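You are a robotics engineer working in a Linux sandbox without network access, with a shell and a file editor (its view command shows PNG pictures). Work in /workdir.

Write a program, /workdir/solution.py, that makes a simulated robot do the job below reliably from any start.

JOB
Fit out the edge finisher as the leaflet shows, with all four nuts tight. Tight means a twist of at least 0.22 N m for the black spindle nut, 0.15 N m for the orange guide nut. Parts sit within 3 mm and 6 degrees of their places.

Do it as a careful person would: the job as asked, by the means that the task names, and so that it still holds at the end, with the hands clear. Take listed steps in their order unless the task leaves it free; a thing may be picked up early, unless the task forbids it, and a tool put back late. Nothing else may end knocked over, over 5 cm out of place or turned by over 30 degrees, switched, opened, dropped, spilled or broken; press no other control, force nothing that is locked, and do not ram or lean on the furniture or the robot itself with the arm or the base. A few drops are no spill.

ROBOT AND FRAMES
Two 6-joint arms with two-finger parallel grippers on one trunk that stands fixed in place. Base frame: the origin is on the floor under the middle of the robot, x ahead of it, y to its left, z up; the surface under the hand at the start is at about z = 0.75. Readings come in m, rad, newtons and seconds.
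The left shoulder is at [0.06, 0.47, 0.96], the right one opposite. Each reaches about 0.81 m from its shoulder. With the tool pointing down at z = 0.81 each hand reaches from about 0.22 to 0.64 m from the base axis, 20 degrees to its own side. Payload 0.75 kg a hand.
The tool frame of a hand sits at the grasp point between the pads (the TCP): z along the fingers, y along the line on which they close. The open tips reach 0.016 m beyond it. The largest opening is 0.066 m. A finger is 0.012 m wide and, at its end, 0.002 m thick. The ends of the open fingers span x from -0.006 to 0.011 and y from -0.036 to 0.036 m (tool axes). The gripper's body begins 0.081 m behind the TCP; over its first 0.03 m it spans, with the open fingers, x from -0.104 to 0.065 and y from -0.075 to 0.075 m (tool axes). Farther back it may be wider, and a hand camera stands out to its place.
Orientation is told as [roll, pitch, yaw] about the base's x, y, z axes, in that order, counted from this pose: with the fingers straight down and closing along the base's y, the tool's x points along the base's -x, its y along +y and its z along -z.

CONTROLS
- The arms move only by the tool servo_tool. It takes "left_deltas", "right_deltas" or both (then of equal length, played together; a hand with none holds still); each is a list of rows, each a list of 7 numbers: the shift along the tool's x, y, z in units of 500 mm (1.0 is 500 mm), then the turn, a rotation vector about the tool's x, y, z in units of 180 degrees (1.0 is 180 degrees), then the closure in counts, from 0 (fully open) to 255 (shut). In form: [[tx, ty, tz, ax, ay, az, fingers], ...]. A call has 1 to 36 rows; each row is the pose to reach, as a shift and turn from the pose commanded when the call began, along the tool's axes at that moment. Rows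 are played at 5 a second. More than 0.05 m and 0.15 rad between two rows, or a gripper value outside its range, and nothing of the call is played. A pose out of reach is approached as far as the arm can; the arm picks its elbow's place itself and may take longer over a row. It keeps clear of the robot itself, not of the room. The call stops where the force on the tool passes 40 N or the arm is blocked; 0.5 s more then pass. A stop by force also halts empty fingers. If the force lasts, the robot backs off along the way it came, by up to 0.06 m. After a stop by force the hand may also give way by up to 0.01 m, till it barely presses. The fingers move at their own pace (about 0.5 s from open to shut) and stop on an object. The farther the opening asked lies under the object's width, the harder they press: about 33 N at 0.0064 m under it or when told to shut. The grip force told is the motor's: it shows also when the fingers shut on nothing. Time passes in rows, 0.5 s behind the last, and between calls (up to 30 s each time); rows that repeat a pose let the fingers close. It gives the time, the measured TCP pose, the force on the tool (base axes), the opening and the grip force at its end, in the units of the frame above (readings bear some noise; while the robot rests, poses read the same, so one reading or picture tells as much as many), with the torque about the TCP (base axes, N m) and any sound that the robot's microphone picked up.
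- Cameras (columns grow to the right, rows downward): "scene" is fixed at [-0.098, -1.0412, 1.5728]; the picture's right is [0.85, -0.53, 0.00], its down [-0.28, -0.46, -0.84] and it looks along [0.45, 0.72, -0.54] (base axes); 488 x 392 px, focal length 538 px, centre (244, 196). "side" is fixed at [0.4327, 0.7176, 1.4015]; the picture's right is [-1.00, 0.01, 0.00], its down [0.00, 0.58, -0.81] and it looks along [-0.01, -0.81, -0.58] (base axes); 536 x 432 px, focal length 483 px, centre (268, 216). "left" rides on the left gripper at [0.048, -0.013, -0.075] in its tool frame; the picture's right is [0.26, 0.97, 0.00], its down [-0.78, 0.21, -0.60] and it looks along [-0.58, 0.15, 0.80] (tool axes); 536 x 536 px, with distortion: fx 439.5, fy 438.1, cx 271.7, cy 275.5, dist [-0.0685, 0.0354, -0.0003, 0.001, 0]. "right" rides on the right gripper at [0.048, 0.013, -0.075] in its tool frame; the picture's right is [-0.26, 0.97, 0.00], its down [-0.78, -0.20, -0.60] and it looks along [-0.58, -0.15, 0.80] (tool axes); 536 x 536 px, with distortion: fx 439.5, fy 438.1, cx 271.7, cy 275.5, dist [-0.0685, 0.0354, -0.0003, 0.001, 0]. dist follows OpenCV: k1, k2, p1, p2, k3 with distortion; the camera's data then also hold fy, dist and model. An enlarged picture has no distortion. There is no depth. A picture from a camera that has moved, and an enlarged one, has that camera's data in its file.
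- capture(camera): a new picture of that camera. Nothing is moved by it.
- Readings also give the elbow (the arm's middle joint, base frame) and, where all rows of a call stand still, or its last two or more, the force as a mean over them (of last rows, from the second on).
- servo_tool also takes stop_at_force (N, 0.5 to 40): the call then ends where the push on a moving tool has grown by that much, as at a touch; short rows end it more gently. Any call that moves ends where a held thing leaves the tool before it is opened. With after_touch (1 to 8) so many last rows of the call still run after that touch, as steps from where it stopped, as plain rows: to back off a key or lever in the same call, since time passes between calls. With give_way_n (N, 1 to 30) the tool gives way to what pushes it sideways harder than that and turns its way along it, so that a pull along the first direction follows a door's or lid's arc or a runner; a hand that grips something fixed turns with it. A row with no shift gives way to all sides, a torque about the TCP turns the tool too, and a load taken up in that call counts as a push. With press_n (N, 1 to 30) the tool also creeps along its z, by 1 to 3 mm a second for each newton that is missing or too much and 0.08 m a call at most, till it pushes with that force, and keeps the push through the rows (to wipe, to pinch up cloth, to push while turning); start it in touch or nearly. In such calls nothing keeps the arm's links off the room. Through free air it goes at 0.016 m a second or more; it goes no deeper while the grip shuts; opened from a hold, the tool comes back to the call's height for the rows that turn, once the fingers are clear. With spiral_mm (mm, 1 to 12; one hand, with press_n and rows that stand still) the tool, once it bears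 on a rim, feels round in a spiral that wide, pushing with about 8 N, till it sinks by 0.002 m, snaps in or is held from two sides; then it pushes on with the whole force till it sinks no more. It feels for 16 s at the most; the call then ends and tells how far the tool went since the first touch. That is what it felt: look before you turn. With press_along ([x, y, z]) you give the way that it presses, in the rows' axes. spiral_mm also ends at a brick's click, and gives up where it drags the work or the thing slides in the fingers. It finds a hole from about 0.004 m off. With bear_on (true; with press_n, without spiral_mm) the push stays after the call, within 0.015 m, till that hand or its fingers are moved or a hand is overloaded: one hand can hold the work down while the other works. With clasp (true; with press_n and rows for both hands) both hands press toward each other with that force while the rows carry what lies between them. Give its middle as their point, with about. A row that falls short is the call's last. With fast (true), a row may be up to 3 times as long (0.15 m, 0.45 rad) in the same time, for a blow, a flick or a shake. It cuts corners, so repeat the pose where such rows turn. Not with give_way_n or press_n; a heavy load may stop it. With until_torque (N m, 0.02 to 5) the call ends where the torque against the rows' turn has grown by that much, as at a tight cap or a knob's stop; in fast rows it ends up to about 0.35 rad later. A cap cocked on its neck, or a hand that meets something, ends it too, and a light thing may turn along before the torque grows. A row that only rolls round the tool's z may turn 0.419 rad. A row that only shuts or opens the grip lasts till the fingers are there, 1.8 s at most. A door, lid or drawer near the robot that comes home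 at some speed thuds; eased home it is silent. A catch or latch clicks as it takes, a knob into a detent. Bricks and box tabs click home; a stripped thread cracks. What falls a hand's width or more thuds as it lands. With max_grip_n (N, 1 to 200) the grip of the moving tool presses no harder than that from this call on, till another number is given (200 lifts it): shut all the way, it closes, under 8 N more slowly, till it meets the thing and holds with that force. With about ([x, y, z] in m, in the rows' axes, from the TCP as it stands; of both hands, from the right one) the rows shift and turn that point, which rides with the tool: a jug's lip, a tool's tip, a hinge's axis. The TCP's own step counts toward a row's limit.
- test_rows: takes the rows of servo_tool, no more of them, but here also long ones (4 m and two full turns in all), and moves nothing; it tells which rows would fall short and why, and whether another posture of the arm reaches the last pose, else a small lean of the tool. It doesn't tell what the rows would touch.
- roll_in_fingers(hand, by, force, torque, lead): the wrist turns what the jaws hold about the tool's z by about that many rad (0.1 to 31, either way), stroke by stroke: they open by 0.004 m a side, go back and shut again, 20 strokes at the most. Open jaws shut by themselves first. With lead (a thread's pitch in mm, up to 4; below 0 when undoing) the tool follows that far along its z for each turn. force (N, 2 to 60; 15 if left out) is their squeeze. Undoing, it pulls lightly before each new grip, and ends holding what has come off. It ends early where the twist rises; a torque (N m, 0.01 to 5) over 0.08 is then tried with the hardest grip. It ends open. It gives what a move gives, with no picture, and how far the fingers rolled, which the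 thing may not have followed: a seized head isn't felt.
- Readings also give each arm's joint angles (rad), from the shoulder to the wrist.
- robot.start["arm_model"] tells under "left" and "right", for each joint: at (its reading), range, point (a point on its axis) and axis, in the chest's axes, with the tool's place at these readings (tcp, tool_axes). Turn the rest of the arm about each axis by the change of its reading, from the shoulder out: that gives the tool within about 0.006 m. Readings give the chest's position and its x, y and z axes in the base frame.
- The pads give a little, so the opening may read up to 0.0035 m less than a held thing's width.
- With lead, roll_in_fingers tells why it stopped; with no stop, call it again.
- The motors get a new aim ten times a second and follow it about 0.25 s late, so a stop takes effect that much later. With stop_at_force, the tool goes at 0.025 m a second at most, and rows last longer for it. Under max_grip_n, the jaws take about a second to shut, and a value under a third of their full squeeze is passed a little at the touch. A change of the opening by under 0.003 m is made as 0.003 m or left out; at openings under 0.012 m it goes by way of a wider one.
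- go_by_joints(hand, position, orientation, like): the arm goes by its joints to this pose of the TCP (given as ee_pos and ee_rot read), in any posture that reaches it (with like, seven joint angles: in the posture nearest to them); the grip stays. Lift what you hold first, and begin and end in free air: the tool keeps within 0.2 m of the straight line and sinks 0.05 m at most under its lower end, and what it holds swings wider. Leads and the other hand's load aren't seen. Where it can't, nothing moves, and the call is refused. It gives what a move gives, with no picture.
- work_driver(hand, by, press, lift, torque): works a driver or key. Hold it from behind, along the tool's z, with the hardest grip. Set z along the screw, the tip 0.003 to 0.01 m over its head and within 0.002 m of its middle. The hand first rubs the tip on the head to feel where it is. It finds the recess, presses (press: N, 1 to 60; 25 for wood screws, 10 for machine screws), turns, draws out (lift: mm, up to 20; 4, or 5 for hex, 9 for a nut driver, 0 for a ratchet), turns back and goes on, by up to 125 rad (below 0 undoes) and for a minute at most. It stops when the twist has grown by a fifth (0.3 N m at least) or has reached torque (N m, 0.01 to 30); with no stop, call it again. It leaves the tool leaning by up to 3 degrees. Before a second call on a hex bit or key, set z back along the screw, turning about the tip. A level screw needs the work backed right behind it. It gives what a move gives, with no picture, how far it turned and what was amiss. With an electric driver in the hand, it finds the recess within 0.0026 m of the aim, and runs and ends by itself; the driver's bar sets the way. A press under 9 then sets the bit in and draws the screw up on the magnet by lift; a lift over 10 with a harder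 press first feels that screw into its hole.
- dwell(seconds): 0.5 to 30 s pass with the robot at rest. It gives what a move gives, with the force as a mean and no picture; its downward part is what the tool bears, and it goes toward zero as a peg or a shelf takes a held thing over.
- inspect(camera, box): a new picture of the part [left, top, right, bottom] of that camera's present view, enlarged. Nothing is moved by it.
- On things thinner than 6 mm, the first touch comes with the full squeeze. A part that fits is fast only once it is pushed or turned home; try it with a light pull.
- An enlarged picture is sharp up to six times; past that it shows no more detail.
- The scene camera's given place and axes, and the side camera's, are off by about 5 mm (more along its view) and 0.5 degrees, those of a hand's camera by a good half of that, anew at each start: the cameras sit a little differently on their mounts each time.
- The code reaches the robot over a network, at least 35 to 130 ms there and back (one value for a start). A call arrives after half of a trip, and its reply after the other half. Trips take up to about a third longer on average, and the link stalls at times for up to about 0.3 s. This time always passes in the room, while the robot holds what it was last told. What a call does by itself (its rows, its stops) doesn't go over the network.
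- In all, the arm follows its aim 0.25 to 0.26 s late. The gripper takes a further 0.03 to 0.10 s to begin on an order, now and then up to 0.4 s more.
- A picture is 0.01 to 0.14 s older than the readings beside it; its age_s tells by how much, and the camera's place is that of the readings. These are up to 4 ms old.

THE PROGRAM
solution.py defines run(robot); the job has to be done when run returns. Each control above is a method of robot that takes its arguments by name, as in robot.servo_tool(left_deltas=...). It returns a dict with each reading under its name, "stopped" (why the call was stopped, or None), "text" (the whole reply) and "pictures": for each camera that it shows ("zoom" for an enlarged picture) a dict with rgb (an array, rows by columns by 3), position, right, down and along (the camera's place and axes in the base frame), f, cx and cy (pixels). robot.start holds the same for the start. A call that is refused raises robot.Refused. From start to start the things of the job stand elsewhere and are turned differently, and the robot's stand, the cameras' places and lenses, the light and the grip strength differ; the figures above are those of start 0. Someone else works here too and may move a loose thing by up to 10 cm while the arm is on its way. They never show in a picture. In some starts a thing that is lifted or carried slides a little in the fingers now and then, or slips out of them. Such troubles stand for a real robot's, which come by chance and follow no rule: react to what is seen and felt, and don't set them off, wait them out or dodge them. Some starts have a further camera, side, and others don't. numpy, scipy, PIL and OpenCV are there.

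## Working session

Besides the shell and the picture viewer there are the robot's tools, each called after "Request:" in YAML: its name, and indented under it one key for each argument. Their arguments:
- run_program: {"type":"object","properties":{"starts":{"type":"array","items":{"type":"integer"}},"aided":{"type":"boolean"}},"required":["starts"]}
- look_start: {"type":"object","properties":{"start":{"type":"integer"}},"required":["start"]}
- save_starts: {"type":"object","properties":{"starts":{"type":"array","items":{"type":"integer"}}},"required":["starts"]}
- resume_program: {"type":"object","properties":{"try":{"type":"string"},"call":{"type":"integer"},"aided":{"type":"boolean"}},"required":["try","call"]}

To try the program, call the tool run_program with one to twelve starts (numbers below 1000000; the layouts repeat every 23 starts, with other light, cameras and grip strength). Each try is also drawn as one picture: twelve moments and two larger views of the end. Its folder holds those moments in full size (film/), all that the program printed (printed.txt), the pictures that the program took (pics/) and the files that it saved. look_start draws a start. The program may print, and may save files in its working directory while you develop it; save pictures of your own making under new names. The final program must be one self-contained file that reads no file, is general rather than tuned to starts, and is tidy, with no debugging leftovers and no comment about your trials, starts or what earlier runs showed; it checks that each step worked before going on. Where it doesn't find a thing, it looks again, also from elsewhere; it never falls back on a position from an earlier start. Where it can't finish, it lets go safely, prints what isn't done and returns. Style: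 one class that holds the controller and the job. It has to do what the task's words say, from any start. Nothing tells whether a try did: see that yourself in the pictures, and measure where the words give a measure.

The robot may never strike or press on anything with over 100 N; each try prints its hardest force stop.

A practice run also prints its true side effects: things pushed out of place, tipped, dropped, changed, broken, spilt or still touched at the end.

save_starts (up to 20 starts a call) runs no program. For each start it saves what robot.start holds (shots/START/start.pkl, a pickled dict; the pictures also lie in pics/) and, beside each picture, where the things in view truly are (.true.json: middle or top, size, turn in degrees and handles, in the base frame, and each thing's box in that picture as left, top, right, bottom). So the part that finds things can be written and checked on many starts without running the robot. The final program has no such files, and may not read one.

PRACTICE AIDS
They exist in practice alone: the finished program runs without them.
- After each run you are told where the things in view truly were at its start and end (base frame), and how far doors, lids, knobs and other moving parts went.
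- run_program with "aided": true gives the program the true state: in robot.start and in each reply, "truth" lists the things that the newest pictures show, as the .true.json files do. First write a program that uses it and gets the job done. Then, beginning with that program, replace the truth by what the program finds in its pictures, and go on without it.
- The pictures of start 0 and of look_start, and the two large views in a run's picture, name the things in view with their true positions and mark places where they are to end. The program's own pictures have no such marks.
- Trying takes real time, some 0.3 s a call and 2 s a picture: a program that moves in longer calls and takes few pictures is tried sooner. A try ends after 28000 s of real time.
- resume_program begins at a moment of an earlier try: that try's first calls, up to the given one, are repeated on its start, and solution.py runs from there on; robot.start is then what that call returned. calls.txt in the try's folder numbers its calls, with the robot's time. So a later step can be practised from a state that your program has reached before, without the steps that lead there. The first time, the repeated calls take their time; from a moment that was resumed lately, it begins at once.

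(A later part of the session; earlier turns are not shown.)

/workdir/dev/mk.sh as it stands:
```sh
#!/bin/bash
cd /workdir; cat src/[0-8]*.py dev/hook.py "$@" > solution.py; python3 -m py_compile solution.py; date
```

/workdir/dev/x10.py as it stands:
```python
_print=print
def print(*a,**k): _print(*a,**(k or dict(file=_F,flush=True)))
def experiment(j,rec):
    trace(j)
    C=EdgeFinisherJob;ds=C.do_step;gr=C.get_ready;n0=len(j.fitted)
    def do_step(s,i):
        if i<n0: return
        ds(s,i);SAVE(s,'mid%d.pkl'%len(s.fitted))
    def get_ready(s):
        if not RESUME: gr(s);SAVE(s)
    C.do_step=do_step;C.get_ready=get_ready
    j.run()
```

```bash
cd /workdir; cat dev/x18.py; cat dev/res.sh; wc -l src/*.py
```

```text
_print=print
def print(*a,**k): _print(*a,**(k or dict(file=_F,flush=True)))
def lay(j,kind,rng):
    part=[p for p in j.loose if p.kind==kind and not toppled(p.place)][0];r,H=PARTS[kind][:2];rel=j.relief(part)
    grasps=[(pose(attitude(0,s*L),(3*s,0,h+3.4*np.sin(L))),rank) for s in (1,-1) for L in np.arange(.5,1.1,.1) for rank,h in enumerate(GRIPS[kind])]
    S=j.berths(kind,part.place,rel,grasps=grasps)
    free=cv2.distanceTransform((j.relief()<=-PLATE_HEIGHT).astype('u1'),cv2.DIST_L2,5)
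    for _ in range(300):
        c=apply(inverse(j.machine),(rng.uniform(280,600),rng.uniform(-330,330),TABLE+r))
        if free[j.cells(c)]<np.hypot(r,H/2)+15: continue
        y=rng.uniform(0,6.28);G=j.berths(kind,pose(turn(UP*y)@turn((0,np.pi/2,0)),c-along(y)*H/2),j.relief(),grasps=grasps)
        s,g=min(zip(S,G),key=lambda p:p[0].cost+p[1].cost)
        if s.cost+g.cost<8: break
    else: return P('cannot lay',kind)
    P('LAY',kind,s.hand,'lean %.1f'%np.arctan2(s.grasp[0,2],-s.grasp[2,2]),c.round(),'yaw %.2f'%y,s.cost,g.cost)
    part.place=s.place;j.locate(s.hand,part,s.grasp,s.width);j.pick_up(s.hand,part,s.grasp);j.set_down(g)
def experiment(j,rec):
    trace(j);j.get_ready();rng=np.random.default_rng(int(abs(j.machine[1,3])*1000))
    for kind in KINDS:
        try: lay(j,kind,rng)
        except Setback as e: P('failed',kind,e);j.clear_hands()
    j.clear_hands();SAVE(j)
    ts=EdgeFinisherJob.take_stock
    def take_stock(s,views,thorough):
        if thorough: pickle.dump([SimpleNamespace(picture=v.picture,hand=v.hand,tool=v.tool,angles=v.angles,camera=v.camera,blocked=v.blocked) for v in views],open('views.pkl','wb'))
        return ts(s,views,thorough=thorough)
    EdgeFinisherJob.take_stock=take_stock
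    j.survey();SAVE(j,'mid0.pkl');P([(t['name'],t['centre'],t['yaw'],t['tilt']) for t in rec.truth if t['tilt']>20])
KINDS=['wax','jar','drum','burnisher','black nut','orange nut','felt','spacer']
#!/bin/bash
# usage: res.sh RUNDIRNAME midN.pkl [experiment file]   (RUNDIRNAME=none for a fresh run)
cd /workdir
X=${3:-dev/x10.py}
if [ "$1" = none ]; then echo "RESUME=None;BASE=0" > /tmp/res.py
else
C=$(grep "SAVED $2 at call" runs/$1/o.txt | tail -1 | awk '{print $NF}')
C=${CALL:-$C}
S=${1##*_start}
L=$(ls -d runs/*_start$S | while read d; do grep -q "^RESUME=None" <(grep "^RESUME=" $d/solution.py 2>/dev/null | tail -1) && [ -f $d/log.pkl ] && echo $d; done | tail -1)
echo "RESUME='/workdir/runs/$1/$2';RESUME0='/workdir/$L/log.pkl';BASE=$C" > /tmp/res.py
cat /tmp/res.py
fi
dev/mk.sh /tmp/res.py $X
   313 src/00_head.py
   245 src/10_arm.py
   351 src/20_fit.py
    67 src/30_parts.py
   172 src/35_survey.py
   139 src/40_room.py
   217 src/45_plan.py
   353 src/50_hands.py
   117 src/60_job.py
     4 src/90_run.py
  1978 total
```

```bash
cd /workdir; cat src/00_head.py
```

```text
"""Fit out the edge finisher as its leaflet shows.

Lengths are in mm, angles in rad. Poses are 4 x 4 matrices. "World" is the robot's base frame as the
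hand cameras see it. A hand's pose is that of its tip frame: the tool's axes, midway between the
ends of the fingers.
"""
from collections import namedtuple
from functools import partial
from types import SimpleNamespace

import cv2
import numpy as np
from scipy.spatial.transform import Rotation

HANDS = ("left", "right")
JOINTS = [0, 1, 3, 4, 5, 6]            # the entries of a joint reading that move
UP = np.array([0.0, 0.0, 1.0])
TOOL_DOWN = np.diag([-1.0, 1.0, -1.0])
TABLE = 750.0
WRIST = 200.0                          # from the wrist's centre to the tool's grasp point
ARM_LENGTH = 606.0                     # from the shoulder to the wrist's centre
REACH = 600.0                          # farthest that centre is sent from the shoulder
UPPER_ARM_SLOPE = 0.19                 # the shoulder's joint lets the upper arm point no lower
WRIST_BEND = 0.33                      # a straighter wrist would whirl round at the least turn
TRUNK = 150.0                          # a hand stays ahead of this x
BLOCKED = 14.0                         # fingers that lag this far behind their aim have met something
LOOKOUT_HEIGHT = 1035.0
OPEN = 66.0
TIP = np.array([3.5, 0.0, 16.0])       # the ends of the fingers in the tool frame
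FINGER_END = np.array([4.9, 2.2, 0.0]) # the half sizes of the shut fingers' end

# The machine's frame: in the middle of its top plate, x toward its back, y to the left.
PLATE_HEIGHT = 52.0
PLATE = (81.4, 126.6)
BODY = (85.0, 130.0)
POSTS = {                              # x, y, radius, height
    "short spindle": (12.2, 50.0, 5.0, 74.0),
    "long spindle": (12.2, -50.0, 5.0, 94.0),
    "left stud": (-59.8, 95.0, 3.0, 25.6),
    "right stud": (-59.8, -95.0, 3.0, 25.6),
}
ROUND_SOCKET = (58.2, 103.0, 21.7, 13.5)
SQUARE_SOCKET = (60.1, -106.0, 14.7, 16.0)
SITES = {**POSTS, "round socket": ROUND_SOCKET, "square socket": SQUARE_SOCKET, "studs": (-59.8, 0.0, 3.0, 25.6)}
FITTINGS = {                           # x, y, half sizes and top of the room that they are left
    "switch": (-89.0, -98.0, 7.0, 17.0, -12.0),
    "cord": (102.0, 60.0, 18.0, 4.0, -26.0),
}
PITCH = {"black nut": 1.5, "orange nut": 1.0}
TIGHT = {"black nut": 0.22, "orange nut": 0.15}    # N m
WRIST_FRICTION = 0.06                  # N m; it shows in the readings of the twist

# A part's frame lies in the middle of its underside. Its radius is half its width if it is not round.
# The face of its top ends in a bevel that drops to the rim; the mouth is the radius of its hole at the top.
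Shape = namedtuple("Shape", "radius height face rim drop mouth")
PARTS = {
    "collar": Shape(16.0, 9.0, 15.2, 16.0, 0.85, 6.25),
    "drum": Shape(21.4, 42.0, 20.45, 21.38, 1.05, 6.25),
    "burnisher": Shape(23.8, 32.0, 23.0, 24.0, 1.2, 6.25),
    "spacer": Shape(11.0, 12.0, 10.2, 11.0, 0.85, 6.25),
    "felt": Shape(27.0, 18.0, 25.0, 27.0, 2.0, 6.25),
    "black nut": Shape(17.0, 16.0, 16.05, 0.0, 0.0, 5.95),
    "orange nut": Shape(12.5, 16.0, 11.5, 0.0, 0.0, 3.95),
    "jar": Shape(16.5, 40.0, 16.0, 17.0, 1.15, 0.0),
    "wax": Shape(10.0, 55.0, 9.65, 0.0, 0.5, 0.0),
    "guide": Shape(12.0, 12.0, 11.9, 0.0, 0.1, 4.0),
}
GUIDE_HALF_LENGTH = 110.0
GUIDE_HOLE = 95.0
GRIPS = {                              # how far above a part's underside the fingers may end, the best first
    "collar": (2.5,), "drum": (17.0, 26.0, 34.0), "burnisher": (13.0, 24.0), "spacer": (3.5,), "felt": (6.0, 10.0),
    "black nut": (5.0, 9.0), "orange nut": (5.0, 9.0), "jar": (21.0, 34.0), "wax": (29.0, 43.0), "guide": (3.5,),
}
OFF_MIDDLE = {"guide": (0, 15, -15, 30, -30)}     # and how far ahead of its middle
FULL_GRIP = 200.0                      # N, as a limit on the squeeze
SQUEEZE = {"felt": 7.0}                # the limit for what is soft
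LEANS = (0.0, 0.1, 0.2, 0.3, 0.4, 0.5, 0.6, -0.15, -0.3)
RAKE_LEANS = (0.4, 0.6)                # for taking the guide by one end, to push things with the other
STAND_OFF = 7.0                        # how far behind such a thing it is set down
DIRECTIONS = np.arange(24) * np.pi / 12
SLACK = 4.0                            # the least gap between an open finger and a part
EASY = 5.0                             # a grasp that costs more is worth moving the part beforehand

# Colours, counted from that of the table's wood: ranges of log brightness, log red / green, log green / blue.
WOOD = ((-0.9, 0.35), (-0.05, 0.05), (-0.09, 0.09))
BENCH = ((-0.5, 0.15), (-0.24, -0.19), (-0.36, -0.3))
DARK = ((-1.3, -0.4), (-0.22, -0.13), (-0.35, -0.24))
CREAM = ((0.15, 0.7), (-0.2, -0.11), (-0.28, -0.17))
YELLOW = ((-0.7, 0.6), (-0.1, 0.1), (0.2, 0.6))
TINTS = {
    "collar": ((-0.3, 1.0), (-0.24, -0.13), (-0.37, -0.24)),
    "drum": DARK,
    "burnisher": ((-1.1, -0.1), (-0.08, 0.35), (-0.3, -0.09)),
    "spacer": YELLOW,
    "felt": CREAM,
    "black nut": DARK,
    "orange nut": ((-0.6, 0.2), (0.2, 0.5), (0.1, 0.9)),
    "jar": ((-0.7, 0.2), (-0.8, -0.33), (-1.0, -0.52)),
    "wax": YELLOW,
    "guide": CREAM,
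}
SIDES = {                              # where a side differs from that: its colour, and from what height to what
    "drum": (((-1.3, -0.1), (0.1, 0.7), (-0.35, 0.0)), 0.0, 42.0),
    "jar": (TINTS["jar"], 30.0, 40.0),
}

# The job: each part with its place in the machine's frame, in the leaflet's order.
Step = namedtuple("Step", "kind site seat")
STEPS = [
    Step("jar", "round socket", 0.0), Step("wax", "square socket", 0.0),
    Step("collar", "short spindle", 0.0), Step("collar", "long spindle", 0.0),
    Step("drum", "short spindle", 9.0), Step("burnisher", "long spindle", 9.0),
    Step("spacer", "long spindle", 41.0),
    Step("felt", "long spindle", 53.0),
    Step("collar", "short spindle", 51.0), Step("collar", "long spindle", 71.0),
    Step("black nut", "short spindle", 60.0), Step("black nut", "long spindle", 80.0),
    Step("guide", "studs", 0.0),
    Step("orange nut", "left stud", 12.0), Step("orange nut", "right stud", 12.0),
]

ATTEMPTS = 6                           # at each step
RESCUES = 16                           # how often parts may be moved to handier places
MAP = (380, 480)                       # half the size of the maps of the table, which lie in the machine's frame


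class Setback(Exception):
    """A step did not work out."""


# ---------------------------------------------------------------------------------------- geometry

def turn(vector):
    return cv2.Rodrigues(np.asarray(vector, float).reshape(3))[0]


def turn_vector(rotation):
    return Rotation.from_matrix(rotation).as_rotvec()


def pose(rotation=None, position=(0, 0, 0)):
    result = np.eye(4)
    result[:3, 3] = position
    if rotation is not None:
        result[:3, :3] = rotation
    return result


def inverse(p):
    return pose(p[:3, :3].T, -p[:3, :3].T @ p[:3, 3])


def apply(p, points):
    return np.asarray(points, float) @ p[:3, :3].T + p[:3, 3]


def shifted(p, shift):
    return pose(p[:3, :3], p[:3, 3] + shift)


def nudge(step):
    """The pose of a small shift and turn, given as six numbers."""
    return pose(turn(step[3:]), step[:3])


def difference(a, b):
    """The shift and turn from a to b, in a's axes."""
    relative = inverse(a) @ b
    return np.r_[relative[:3, 3], turn_vector(relative[:3, :3])]


def between(a, b, share):
    return a @ nudge(difference(a, b) * share)


def steps_between(a, b, shift, angle):
    """How many steps of this size at most lead from one pose to another."""
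    step = difference(a, b)
    return int(max(np.linalg.norm(step[:3]) / shift, np.linalg.norm(step[3:]) / angle)) + 1


def attitude(yaw, lean):
    """Fingers closing level, leaning from straight down toward the direction yaw."""
    return turn(UP * yaw) @ turn([0, -lean, 0]) @ TOOL_DOWN


def wrap(angle, period=2 * np.pi):
    return (angle + period / 2) % period - period / 2


def toppled(p):
    return p[2, 2] < 0.6


def levelled(p, z):
    """The same place and heading, at this height, quite upright or else quite flat."""
    axis = along(heading(p[:, 2])) if toppled(p) else UP
    side = np.cross(axis, p[:3, 0]) / np.linalg.norm(np.cross(axis, p[:3, 0]))
    return pose(np.column_stack([np.cross(side, axis), side, axis]), (p[0, 3], p[1, 3], z))


def summit(kind, p):
    """The point of a part's surface that lies above its middle."""
    radius, height = PARTS[kind][:2]
    return apply(p, UP * height / 2) + UP * (radius if toppled(p) else height / 2)


def dot(a, b):
    return (a * b).sum(-1)


def heading(vector):
    return float(np.arctan2(vector[1], vector[0]))


def along(angle):
    return np.array([np.cos(angle), np.sin(angle), 0.0])


def lattice(extent, steps):
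    """Points that fill a box of these half sizes round the origin."""
    axes = [np.arange(-round(half / step), round(half / step) + 1) * step for half, step in np.broadcast(extent, steps)]
    return np.stack(np.meshgrid(*axes, indexing="ij"), -1).reshape(-1, len(axes))


SPOTS = lattice(MAP, 2.0).reshape(MAP[0] + 1, MAP[1] + 1, 2)       # the cells of the coarser maps


def segment(a, b, count):
    """Points on a straight edge, with its direction."""
    a, b = np.asarray(a, float), np.asarray(b, float)
    share = (np.arange(count) + 0.5) / count
    return a + share[:, None] * (b - a), np.tile((b - a) / np.linalg.norm(b - a), (count, 1))


def arc(centre, radius, z, start, end, count):
    """Points on a level arc, with its direction."""
    angle = start + (np.arange(count) + 0.5) / count * (end - start)
    cos, sin = np.cos(angle), np.sin(angle)
    points = np.stack([centre[0] + radius * cos, centre[1] + radius * sin, np.full(count, z)], 1)
    return points, np.stack([-sin, cos, np.zeros(count)], 1)


def cylinder_outline(eye, centre, radius, low, high, count):
    """The near foot, a side, the far rim and the other side of an upright cylinder."""
    offset = eye[:2] - centre[:2]
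    middle = heading(offset)
    half = np.arccos(min(radius / max(np.linalg.norm(offset), 1e-6), 0.999))
    first, second = (np.asarray(centre[:2]) + radius * along(middle + s * half)[:2] for s in (1, -1))
    side = max(2, int((high - low) / 4))
    return [arc(centre, radius, low, middle - half, middle + half, count),
            segment([*first, low], [*first, high], side),
            arc(centre, radius, high, middle + half, middle - half + 2 * np.pi, count),
            segment([*second, high], [*second, low], side)]


def box_outline(eye, centre, half, low, high, spacing):
    """The outline of an upright box, and the near edges of its top."""
    corners = [np.asarray(centre[:2]) + np.multiply(half, s) for s in ((1, -1), (1, 1), (-1, 1), (-1, -1))]
    facing = [(eye[:2] - c) @ along(i * np.pi / 2)[:2] > 0 for i, c in enumerate(corners)]
    outline, creases = [], []
    for i, a in enumerate(corners):
        b = corners[(i + 1) % 4]
        count = max(2, int(np.linalg.norm(b - a) / spacing))
        z, following = (low if facing[k % 4] else high for k in (i, i + 1))
        outline.append(segment([*a, z], [*b, z], count))
        if facing[i]:
            creases.append(segment([*a, high], [*b, high], count))
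        if following != z:
            outline.append(segment([*b, z], [*b, following], max(2, int((high - low) / spacing))))
    return outline, creases


def gather(edges):
    """Join (edge, polarity) pairs. Polarity: 1 lighter inside, -1 darker inside, 0 any contrast."""
    return (np.vstack([e[0] for e, _ in edges]), np.vstack([e[1] for e, _ in edges]),
            np.concatenate([np.full(len(e[0]), p) for e, p in edges]))


def hidden(points, eye, centre, radius, low, high):
    """Which points an upright cylinder hides from the eye."""
    rays = eye - points
    rise = np.where(np.abs(rays[:, 2]) < 1e-6, 1e-6, rays[:, 2])
    first, last = (np.clip((z - points[:, 2]) / rise, 0, 1) for z in (low, high))
    nearest = ((np.asarray(centre[:2]) - points[:, :2]) * rays[:, :2]).sum(1) / ((rays[:, :2] ** 2).sum(1) + 1e-9)
    nearest = np.clip(nearest, first, last)
    gap = np.linalg.norm(points[:, :2] + nearest[:, None] * rays[:, :2] - centre[:2], axis=1)
    return (gap < radius) & (last > first)


def behind_machine(points, eye):
    """Which points the machine's body hides from the eye."""
    rays = eye - points
    rays[np.abs(rays) < 1e-6] = 1e-6
    low, high = ((corner - points) / rays for corner in ((-BODY[0], -BODY[1], -PLATE_HEIGHT), (*BODY, 0)))
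    return np.maximum(np.minimum(low, high).max(-1), 0) < np.maximum(low, high).min(-1)


def disc(radius):
    return cv2.getStructuringElement(cv2.MORPH_ELLIPSE, (2 * radius + 1, 2 * radius + 1))


def agreement(tints, ranges):
    """How well colours lie within these ranges, from 0 to 1."""
    low, high = np.transpose(ranges).astype("f4")
    excess = np.maximum(low - tints, tints - high) / np.float32([0.15, 0.04, 0.05])
    return np.clip(1 - excess.max(-1), 0, 1)


def sample(image, pixels):
    return cv2.remap(image, pixels[..., 0].astype("f4"), pixels[..., 1].astype("f4"), cv2.INTER_LINEAR,
                     borderMode=cv2.BORDER_REPLICATE)
```

```bash
cd /workdir; cat src/30_parts.py src/35_survey.py
```

```text
    # ----------------------------------------------------------------------------------------- parts

    @staticmethod
    def part_edges(kind, eye):
        """The edges of a part that show from this place in its frame."""
        shape, middle = PARTS[kind], np.zeros(2)
        if kind in ("wax", "guide"):
            half = (shape.face + (GUIDE_HALF_LENGTH - shape.radius) * (kind == "guide"), shape.face)
            edges = sum(box_outline(eye, middle, half, 0.3, shape.height - shape.drop, 3 if kind == "guide" else 1.5), [])
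            edges += [arc((side * GUIDE_HOLE, 0), shape.mouth, shape.height, 0, 2 * np.pi, 24)
                      for side in (1, -1) if kind == "guide"]
            return gather([(edge, 0) for edge in edges])
        edges = [arc(middle, shape.face, shape.height, 0, 2 * np.pi, 60)]
        bevels = [(shape.rim, shape.drop, 1, 60)] if shape.rim else []
        if shape.mouth:
            edges.append(arc(middle, shape.mouth, shape.height, 0, 2 * np.pi, 30))
            bevels.append((shape.mouth - 0.6, 0.6, -1, 30))
        for radius, drop, sense, count in bevels:
            points, tangents = arc(middle, radius, shape.height - drop, 0, 2 * np.pi, count)
            shows = ((sense * np.cross(tangents, UP) + UP) * (eye - points)).sum(1) > 0
            edges.append((points[shows], tangents[shows]))
        if shape.height > 17:
            foot, first, _, second = cylinder_outline(eye, middle, shape.radius, shape.drop, shape.height - 3, 12)
            edges += [foot, first, second]
        return gather([(edge, 0) for edge in edges])

    @staticmethod
    def side_edges(kind, eye):
        """The same for a part that is seen from its side. It is taken for a prism."""
        shape, count = PARTS[kind], 4 if kind == "wax" else 36
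        normals = [along(2 * np.pi * k / count) for k in range(count)]
        facing = [normal @ eye > shape.radius for normal in normals]
        ends = [z for z, beyond in ((0.0, eye[2] < 0), (shape.height, eye[2] > shape.height)) if beyond]
        edges = [arc((0, 0), shape.mouth, z, 0, 2 * np.pi, 12) for z in ends if shape.mouth]
        for k, normal in enumerate(normals):
            a, b = ((shape.radius - 0.2) * (normal + side * np.tan(np.pi / count) * np.cross(UP, normal)) for side in (-1, 1))
            edges += [segment(a + UP * z, b + UP * z, 36 // count) for z in (0.0, shape.height) if facing[k] or z in ends]
            if facing[k] != facing[k - 1] or (facing[k] and kind == "wax"):
                edges.append(segment(a, a + UP * shape.height, int(shape.height / 2)))
        return gather([(edge, 0) for edge in edges])

    def fit_part(self, view, kind, guess, spread, reach, depth=0.0, squashed=1.0):
        """Fit a part to a picture, after a search this far to its sides and along the line of sight, and over its turns."""
        def edges(eye):
            points, tangents, polarity = (self.side_edges if sidelong else self.part_edges)(kind, eye)
            shows = ~behind_machine(apply(place, points) + 2 * UP, camera[:3, 3])
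            return points[shows] * (1, squashed, 1), tangents[shows] * (1, squashed, 1), polarity[shows]

        camera = inverse(self.machine) @ view.camera
        place, top = camera @ guess, UP * PARTS[kind].height
        if toppled(place):
            top, spread = top / 2, [spread[2] + 0.5, *spread[:2], 0.04 * spread[0], spread[4], 0.001]
        scale, eye = view.picture["f"] / guess[2, 3], inverse(guess)[:3, 3] - top
        sidelong = kind != "guide" and (toppled(place) or eye[2] < 0.2 * np.linalg.norm(eye))
        if len(edges(eye + top)[0]) < 20:
            return SimpleNamespace(pose=guess, support=0.0, share=0.0)
        step = max(1.5 / scale, reach / 18)
        shifts = lattice((reach, reach, 0), step) @ place[:3, :3]
        contrasts, starts = self.contrasts(view, 0.7 * step * scale), []
        for tilt in lattice(np.multiply(spread[3:], (1.6, 1.6, 4 * (kind == "wax"))), (0.08, 0.08, 0.2)):
            for nearer in lattice([depth], 2.0):
                tilted = guess @ pose(turn(tilt), top - turn(tilt) @ top + nearer * eye / np.linalg.norm(eye))
                scores = self.seek(view, contrasts, edges, tilted, shifts)
                starts.append((scores.max(), tilted @ pose(None, shifts[scores.argmax()])))
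        starts.sort(key=lambda start: -start[0])
        return max((self.fit_edges(view, edges, guess, spread, 5, start) for _, start in starts[:8]), key=lambda fit: fit.support)

    # ---------------------------------------------------------------------------------------- survey

    def survey(self):
        """Look over the table, from more and more places, until every part that is still needed is found. Tells what is not."""
        views = []
        for swing, lean, drop in ((0.0, -0.3, 0), (0.3, -0.1, 30), (-0.3, 0.1, 50)):
            for hand, arm in self.arm.items():
                self.ask_opening(hand, OPEN)
                for x, y, yaw, more in ((-90, 270, 0.4, 0), (-90, 270, 0, 0), (-90, 150, 0, 0), (0, 270, -1, 0),
                                        (-170, 270, -1.5, 0), (-170, 70, -1.5, 0), (170, 270, -1.5, 0.3)):
                    target = apply(self.machine, (x, arm.side * y, -PLATE_HEIGHT))
                    self.travel(hand, self.viewpoint(hand, target, arm.side * (yaw + swing), lean + more, LOOKOUT_HEIGHT - drop),
                                exactly=False)
                    views.append(self.look(hand))
            missing = self.take_stock(views, thorough=swing < 0)
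            if not missing:
                break
        return missing

    def overhead(self, view, images, height):
        """Maps, with cells of 2 mm, of what these images hold at a height of the machine's frame; where it shows well."""
        size = (MAP[1] + 1, MAP[0] + 1)
        points = np.dstack([*np.meshgrid(*[np.linspace(-half, half, half // 4 + 1) for half in MAP], indexing="ij"),
                            np.full(np.array(MAP) // 4 + 1, height)])
        relative = inverse(view.camera) @ self.machine
        seen, eye = apply(relative, points), inverse(relative)[:3, 3]
        steep = eye[2] - height > 0.6 * np.linalg.norm(seen, axis=2)
        coarse = np.dstack([self.pixels(view, seen), steep & ~behind_machine(points, eye)]).astype("f4")
        fine = cv2.warpAffine(coarse, np.float32([[4, 0, 0], [0, 4, 0]]), size)
        clear = cv2.remap((~view.blocked).astype("f4"), fine[..., 0], fine[..., 1], cv2.INTER_LINEAR)
        return [sample(image, fine) for image in images], (clear > 0.99) & (fine[..., 2] > 0.7)

    def tints(self, view):
        """The picture's colours counted from that of the table's wood, or None if too little of it shows."""
        logs = np.log(cv2.GaussianBlur(view.rgb, (0, 0), 0.8) + 8)
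        tints = np.dstack([logs.mean(2), logs[..., 0] - logs[..., 1], logs[..., 1] - logs[..., 2]])
        (colours,), shows = self.overhead(view, [tints], -PLATE_HEIGHT)
        near = np.s_[MAP[0] // 2 - 120:MAP[0] // 2 + 75:3, MAP[1] // 2 - 170:MAP[1] // 2 + 170:3]
        colours = colours[near][shows[near]]
        if len(colours) < 200:
            return None
        warmth = colours[:, 1:].sum(1)
        return tints - np.median(colours[np.abs(warmth - np.percentile(warmth, 75)) < 0.15], 0)

    def paint(self, pictures, tint, height):
        """Maps of how many pictures show this colour at a height, and of how many show the place at all."""
        layers = [self.overhead(view, [agreement(tints, tint)], height) for view, tints in pictures]
        return sum(agrees * shows for (agrees,), shows in layers), sum(shows.astype("f4") for _, shows in layers)

    @staticmethod
    def stencil(size, yaw=0.0, mouth=-1.0):
        """Masks of a ring of these radii, or of an oblong of these half sizes, and of a band round it."""
        count = round(np.linalg.norm(size) / 2 + 7)
        points = np.abs(lattice((2 * count, 2 * count, 0), 2) @ turn(UP * yaw))[:, :2]
        spot = np.linalg.norm(points, axis=1)
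        margin = (points - size).max(1) if np.ndim(size) else spot - size
        masks = (margin < -0.5) & (spot > mouth + 0.5), (margin > 3) & (margin < 8)
        return [mask.reshape(2 * count + 1, -1).astype("f4") for mask in masks]

    def likeness(self, painted, stencil, ground):
        """A map of how much more of a colour lies inside a stencil than round it, where a part could be."""
        agreed, seen = painted[0] / np.maximum(painted[1], 1), np.minimum(painted[1], 1)
        inside, around = (cv2.filter2D(agreed, -1, mask) / np.maximum(cv2.filter2D(seen, -1, mask), 0.6 * mask.sum()) for mask in stencil)
        allowed = (np.abs(SPOTS) < BODY).all(2) == (ground == 0)
        taken = [cylinder for part in self.loose for cylinder in self.cylinders(part.kind, part.place)]
        for centre, radius, *_ in taken + [((x, y), radius) for x, y, radius, _ in SITES.values()]:
            allowed &= np.linalg.norm(SPOTS - centre, axis=2) > radius + 5
        return (inside - around) * allowed

    def standing(self, pictures, kind, ground, count):
        """The places on the table or on the plate where the colours look most like this part's top."""
        shape = PARTS[kind]
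        painted = self.paint(pictures, TINTS[kind], ground + shape.height)
        yaws = np.radians({"guide": np.arange(0, 180, 4), "wax": np.arange(0, 90, 15)}.get(kind, [0]))
        size = {"guide": (GUIDE_HALF_LENGTH, shape.face), "wax": (shape.face, shape.face)}.get(kind, shape.face)
        mouth = shape.mouth if shape.mouth and kind != "guide" else -1
        scores = [self.likeness(painted, self.stencil(size, yaw, mouth), ground) for yaw in yaws]
        which, scores = np.argmax(scores, 0), np.max(scores, 0)
        for _ in range(count):
            at = np.unravel_index(scores.argmax(), scores.shape)
            yield scores[at], pose(turn(UP * yaws[which[at]]), (*SPOTS[at], ground))
            scores[np.linalg.norm(SPOTS - SPOTS[at], axis=2) < 1.5 * shape.radius] = 0

    def lying(self, pictures, kind, ground):
        """For each heading, the place where the colours look most like the side of this part, toppled."""
        radius, height = PARTS[kind][:2]
        tint, low, high = SIDES.get(kind, (TINTS[kind], 0.0, height))
        painted = self.paint(pictures, tint, ground + radius)
        for yaw in DIRECTIONS[:24 if low else 12]:
            scores = self.likeness(painted, self.stencil(((high - low) / 2, radius), yaw), ground)
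            at = np.unravel_index(scores.argmax(), scores.shape)
            middle = pose(turn(UP * yaw) @ turn((0, np.pi / 2, 0)), (*SPOTS[at], ground + radius))
            yield scores[at], middle @ pose(None, -UP * (low + high) / 2)

    def showing(self, view, part, camera=None):
        """The share of a part's top that shows to the camera of this view, or would from another place."""
        rim = np.vstack([arc(centre, 0.9 * PARTS[part.kind].face, top + 1.1, 0, 2 * np.pi, 12)[0]
                         for centre, *_, top in self.cylinders(part.kind, part.place)])
        relative = inverse(view.camera if camera is None else camera) @ self.machine
        seen, eye = apply(relative, rim), inverse(relative)[:3, 3]
        others = [other for other in self.fitted + self.loose if other is not part]
        return (self.in_sight(view, seen, self.pixels(view, seen)) & ~behind_machine(rim, eye)
                & ~self.behind_parts(rim, eye, others)).mean()

    def confirm(self, part, views):
        """Fit a part's edges in the pictures that show it best. Corrects its place and tells how well they fit."""
        guesses = [(self.showing(view, part), inverse(view.camera) @ self.machine @ part.place, view) for view in views]
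        guesses.sort(key=lambda guess: np.linalg.norm(guess[1][:3, 3]) / 500 - guess[0])
        fits = [(self.fit_part(view, part.kind, guess, self.doubt(part.kind, 4), 5), view)
                for shows, guess, view in guesses[:4] if shows > 0.5]
        fits = sorted(fits, key=lambda pair: -pair[0].share)[:2]
        if not fits:
            return 0.0
        places = [inverse(self.machine) @ view.camera @ fit.pose for fit, view in fits]
        part.place = levelled(pose(places[0][:3, :3], np.mean(places, 0)[:3, 3]), part.place[2, 3])
        return np.mean([fit.share for fit, _ in fits])

    @staticmethod
    def doubt(kind, sideways, height=0.05, tilt=0.001):
        """The spread for fitting a part; its turn about the upright shows only if it is not round."""
        return [sideways, sideways, height, tilt, tilt, {"wax": 0.05, "guide": 0.015}.get(kind, 0.0002) * sideways]

    def take_stock(self, views, thorough):
        """Find the parts that are not yet fitted and map all else that stands about. Tells what is missing.

        A thorough search goes on to those that show less clearly or are toppled.
        """
        pictures = [(view, tints) for view in views if (tints := self.tints(view)) is not None]
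        missing = [step.kind for step in STEPS[len(self.fitted):]]
        self.loose = []
        for ground, doubtful in ((-PLATE_HEIGHT, False), (0.0, False), (-PLATE_HEIGHT, True), (0.0, True))[:2 + 2 * thorough]:
            found = []
            for kind in sorted(set(missing)):
                candidates = [*self.standing(pictures, kind, ground, missing.count(kind) + 3)]
                candidates += self.lying(pictures, kind, ground) if doubtful and kind != "guide" else []
                for likeness, place in candidates:
                    part = SimpleNamespace(kind=kind, place=place)
                    share = self.confirm(part, views) if likeness > 0.2 else 0
                    part.score = likeness + 2 * share if share > 0.4 else 0
                    found.append(part)
            for part in sorted(found, key=lambda part: -part.score):
                clear = part.score > (1.45 if doubtful else 1.85)
                if clear and part.kind in missing and all(self.apart(part, other) for other in self.loose):
                    self.loose.append(part)
                    missing.remove(part.kind)
        self.map_clutter(pictures)
        return missing

    def apart(self, part, other):
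        return all(np.linalg.norm(a[0] - b[0]) > 0.7 * (a[1] + b[1])
                   for a in self.cylinders(part.kind, part.place) for b in self.cylinders(other.kind, other.place))

    def map_clutter(self, pictures):
        """Whatever is not bare table is taken for a low thing, at the back for a leaning sheet, in front for the drop."""
        wood, _ = self.paint(pictures, WOOD, -PLATE_HEIGHT)
        bench, seen = self.paint(pictures, BENCH, -PLATE_HEIGHT)
        bare, shown = (cv2.warpAffine(mask.astype("u1"), np.float32([[2, 0, 0], [0, 2, 0]]), self.clutter.shape[::-1],
                                      flags=cv2.INTER_NEAREST) for mask in ((wood > 0.7) | (bench > 0.8 * seen), seen > 0))
        bare[self.footprint(pose(), np.add(BODY, 4))] = 1
        for part in self.loose:
            for centre, radius, *_ in self.cylinders(part.kind, part.place):
                bare[self.footprint(pose(None, (*centre, 0)), radius + 5)] = 1
        _, labels, sizes, _ = cv2.connectedComponentsWithStats(cv2.morphologyEx(bare, cv2.MORPH_CLOSE, disc(4)))
        covered = labels != 1 + sizes[1:, cv2.CC_STAT_AREA].argmax()
        large = cv2.morphologyEx(covered.astype("u1"), cv2.MORPH_OPEN, np.ones((45, 45), "u1"))
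        depth = np.zeros(large.shape, "f4")
        for row in range(MAP[0] + 100, len(depth)):
            depth[row] = (depth[row - 1] + 1) * large[row]
        heights = np.maximum(np.where(large, 35, 6 * (covered & shown)), np.minimum(10 * np.ceil(0.21 * depth), 270))
        heights[np.logical_and.accumulate(covered) & (np.arange(len(depth)) < MAP[0] - 200)[:, None]] = 0.5
        self.clutter = (heights - PLATE_HEIGHT).astype("f4")
```

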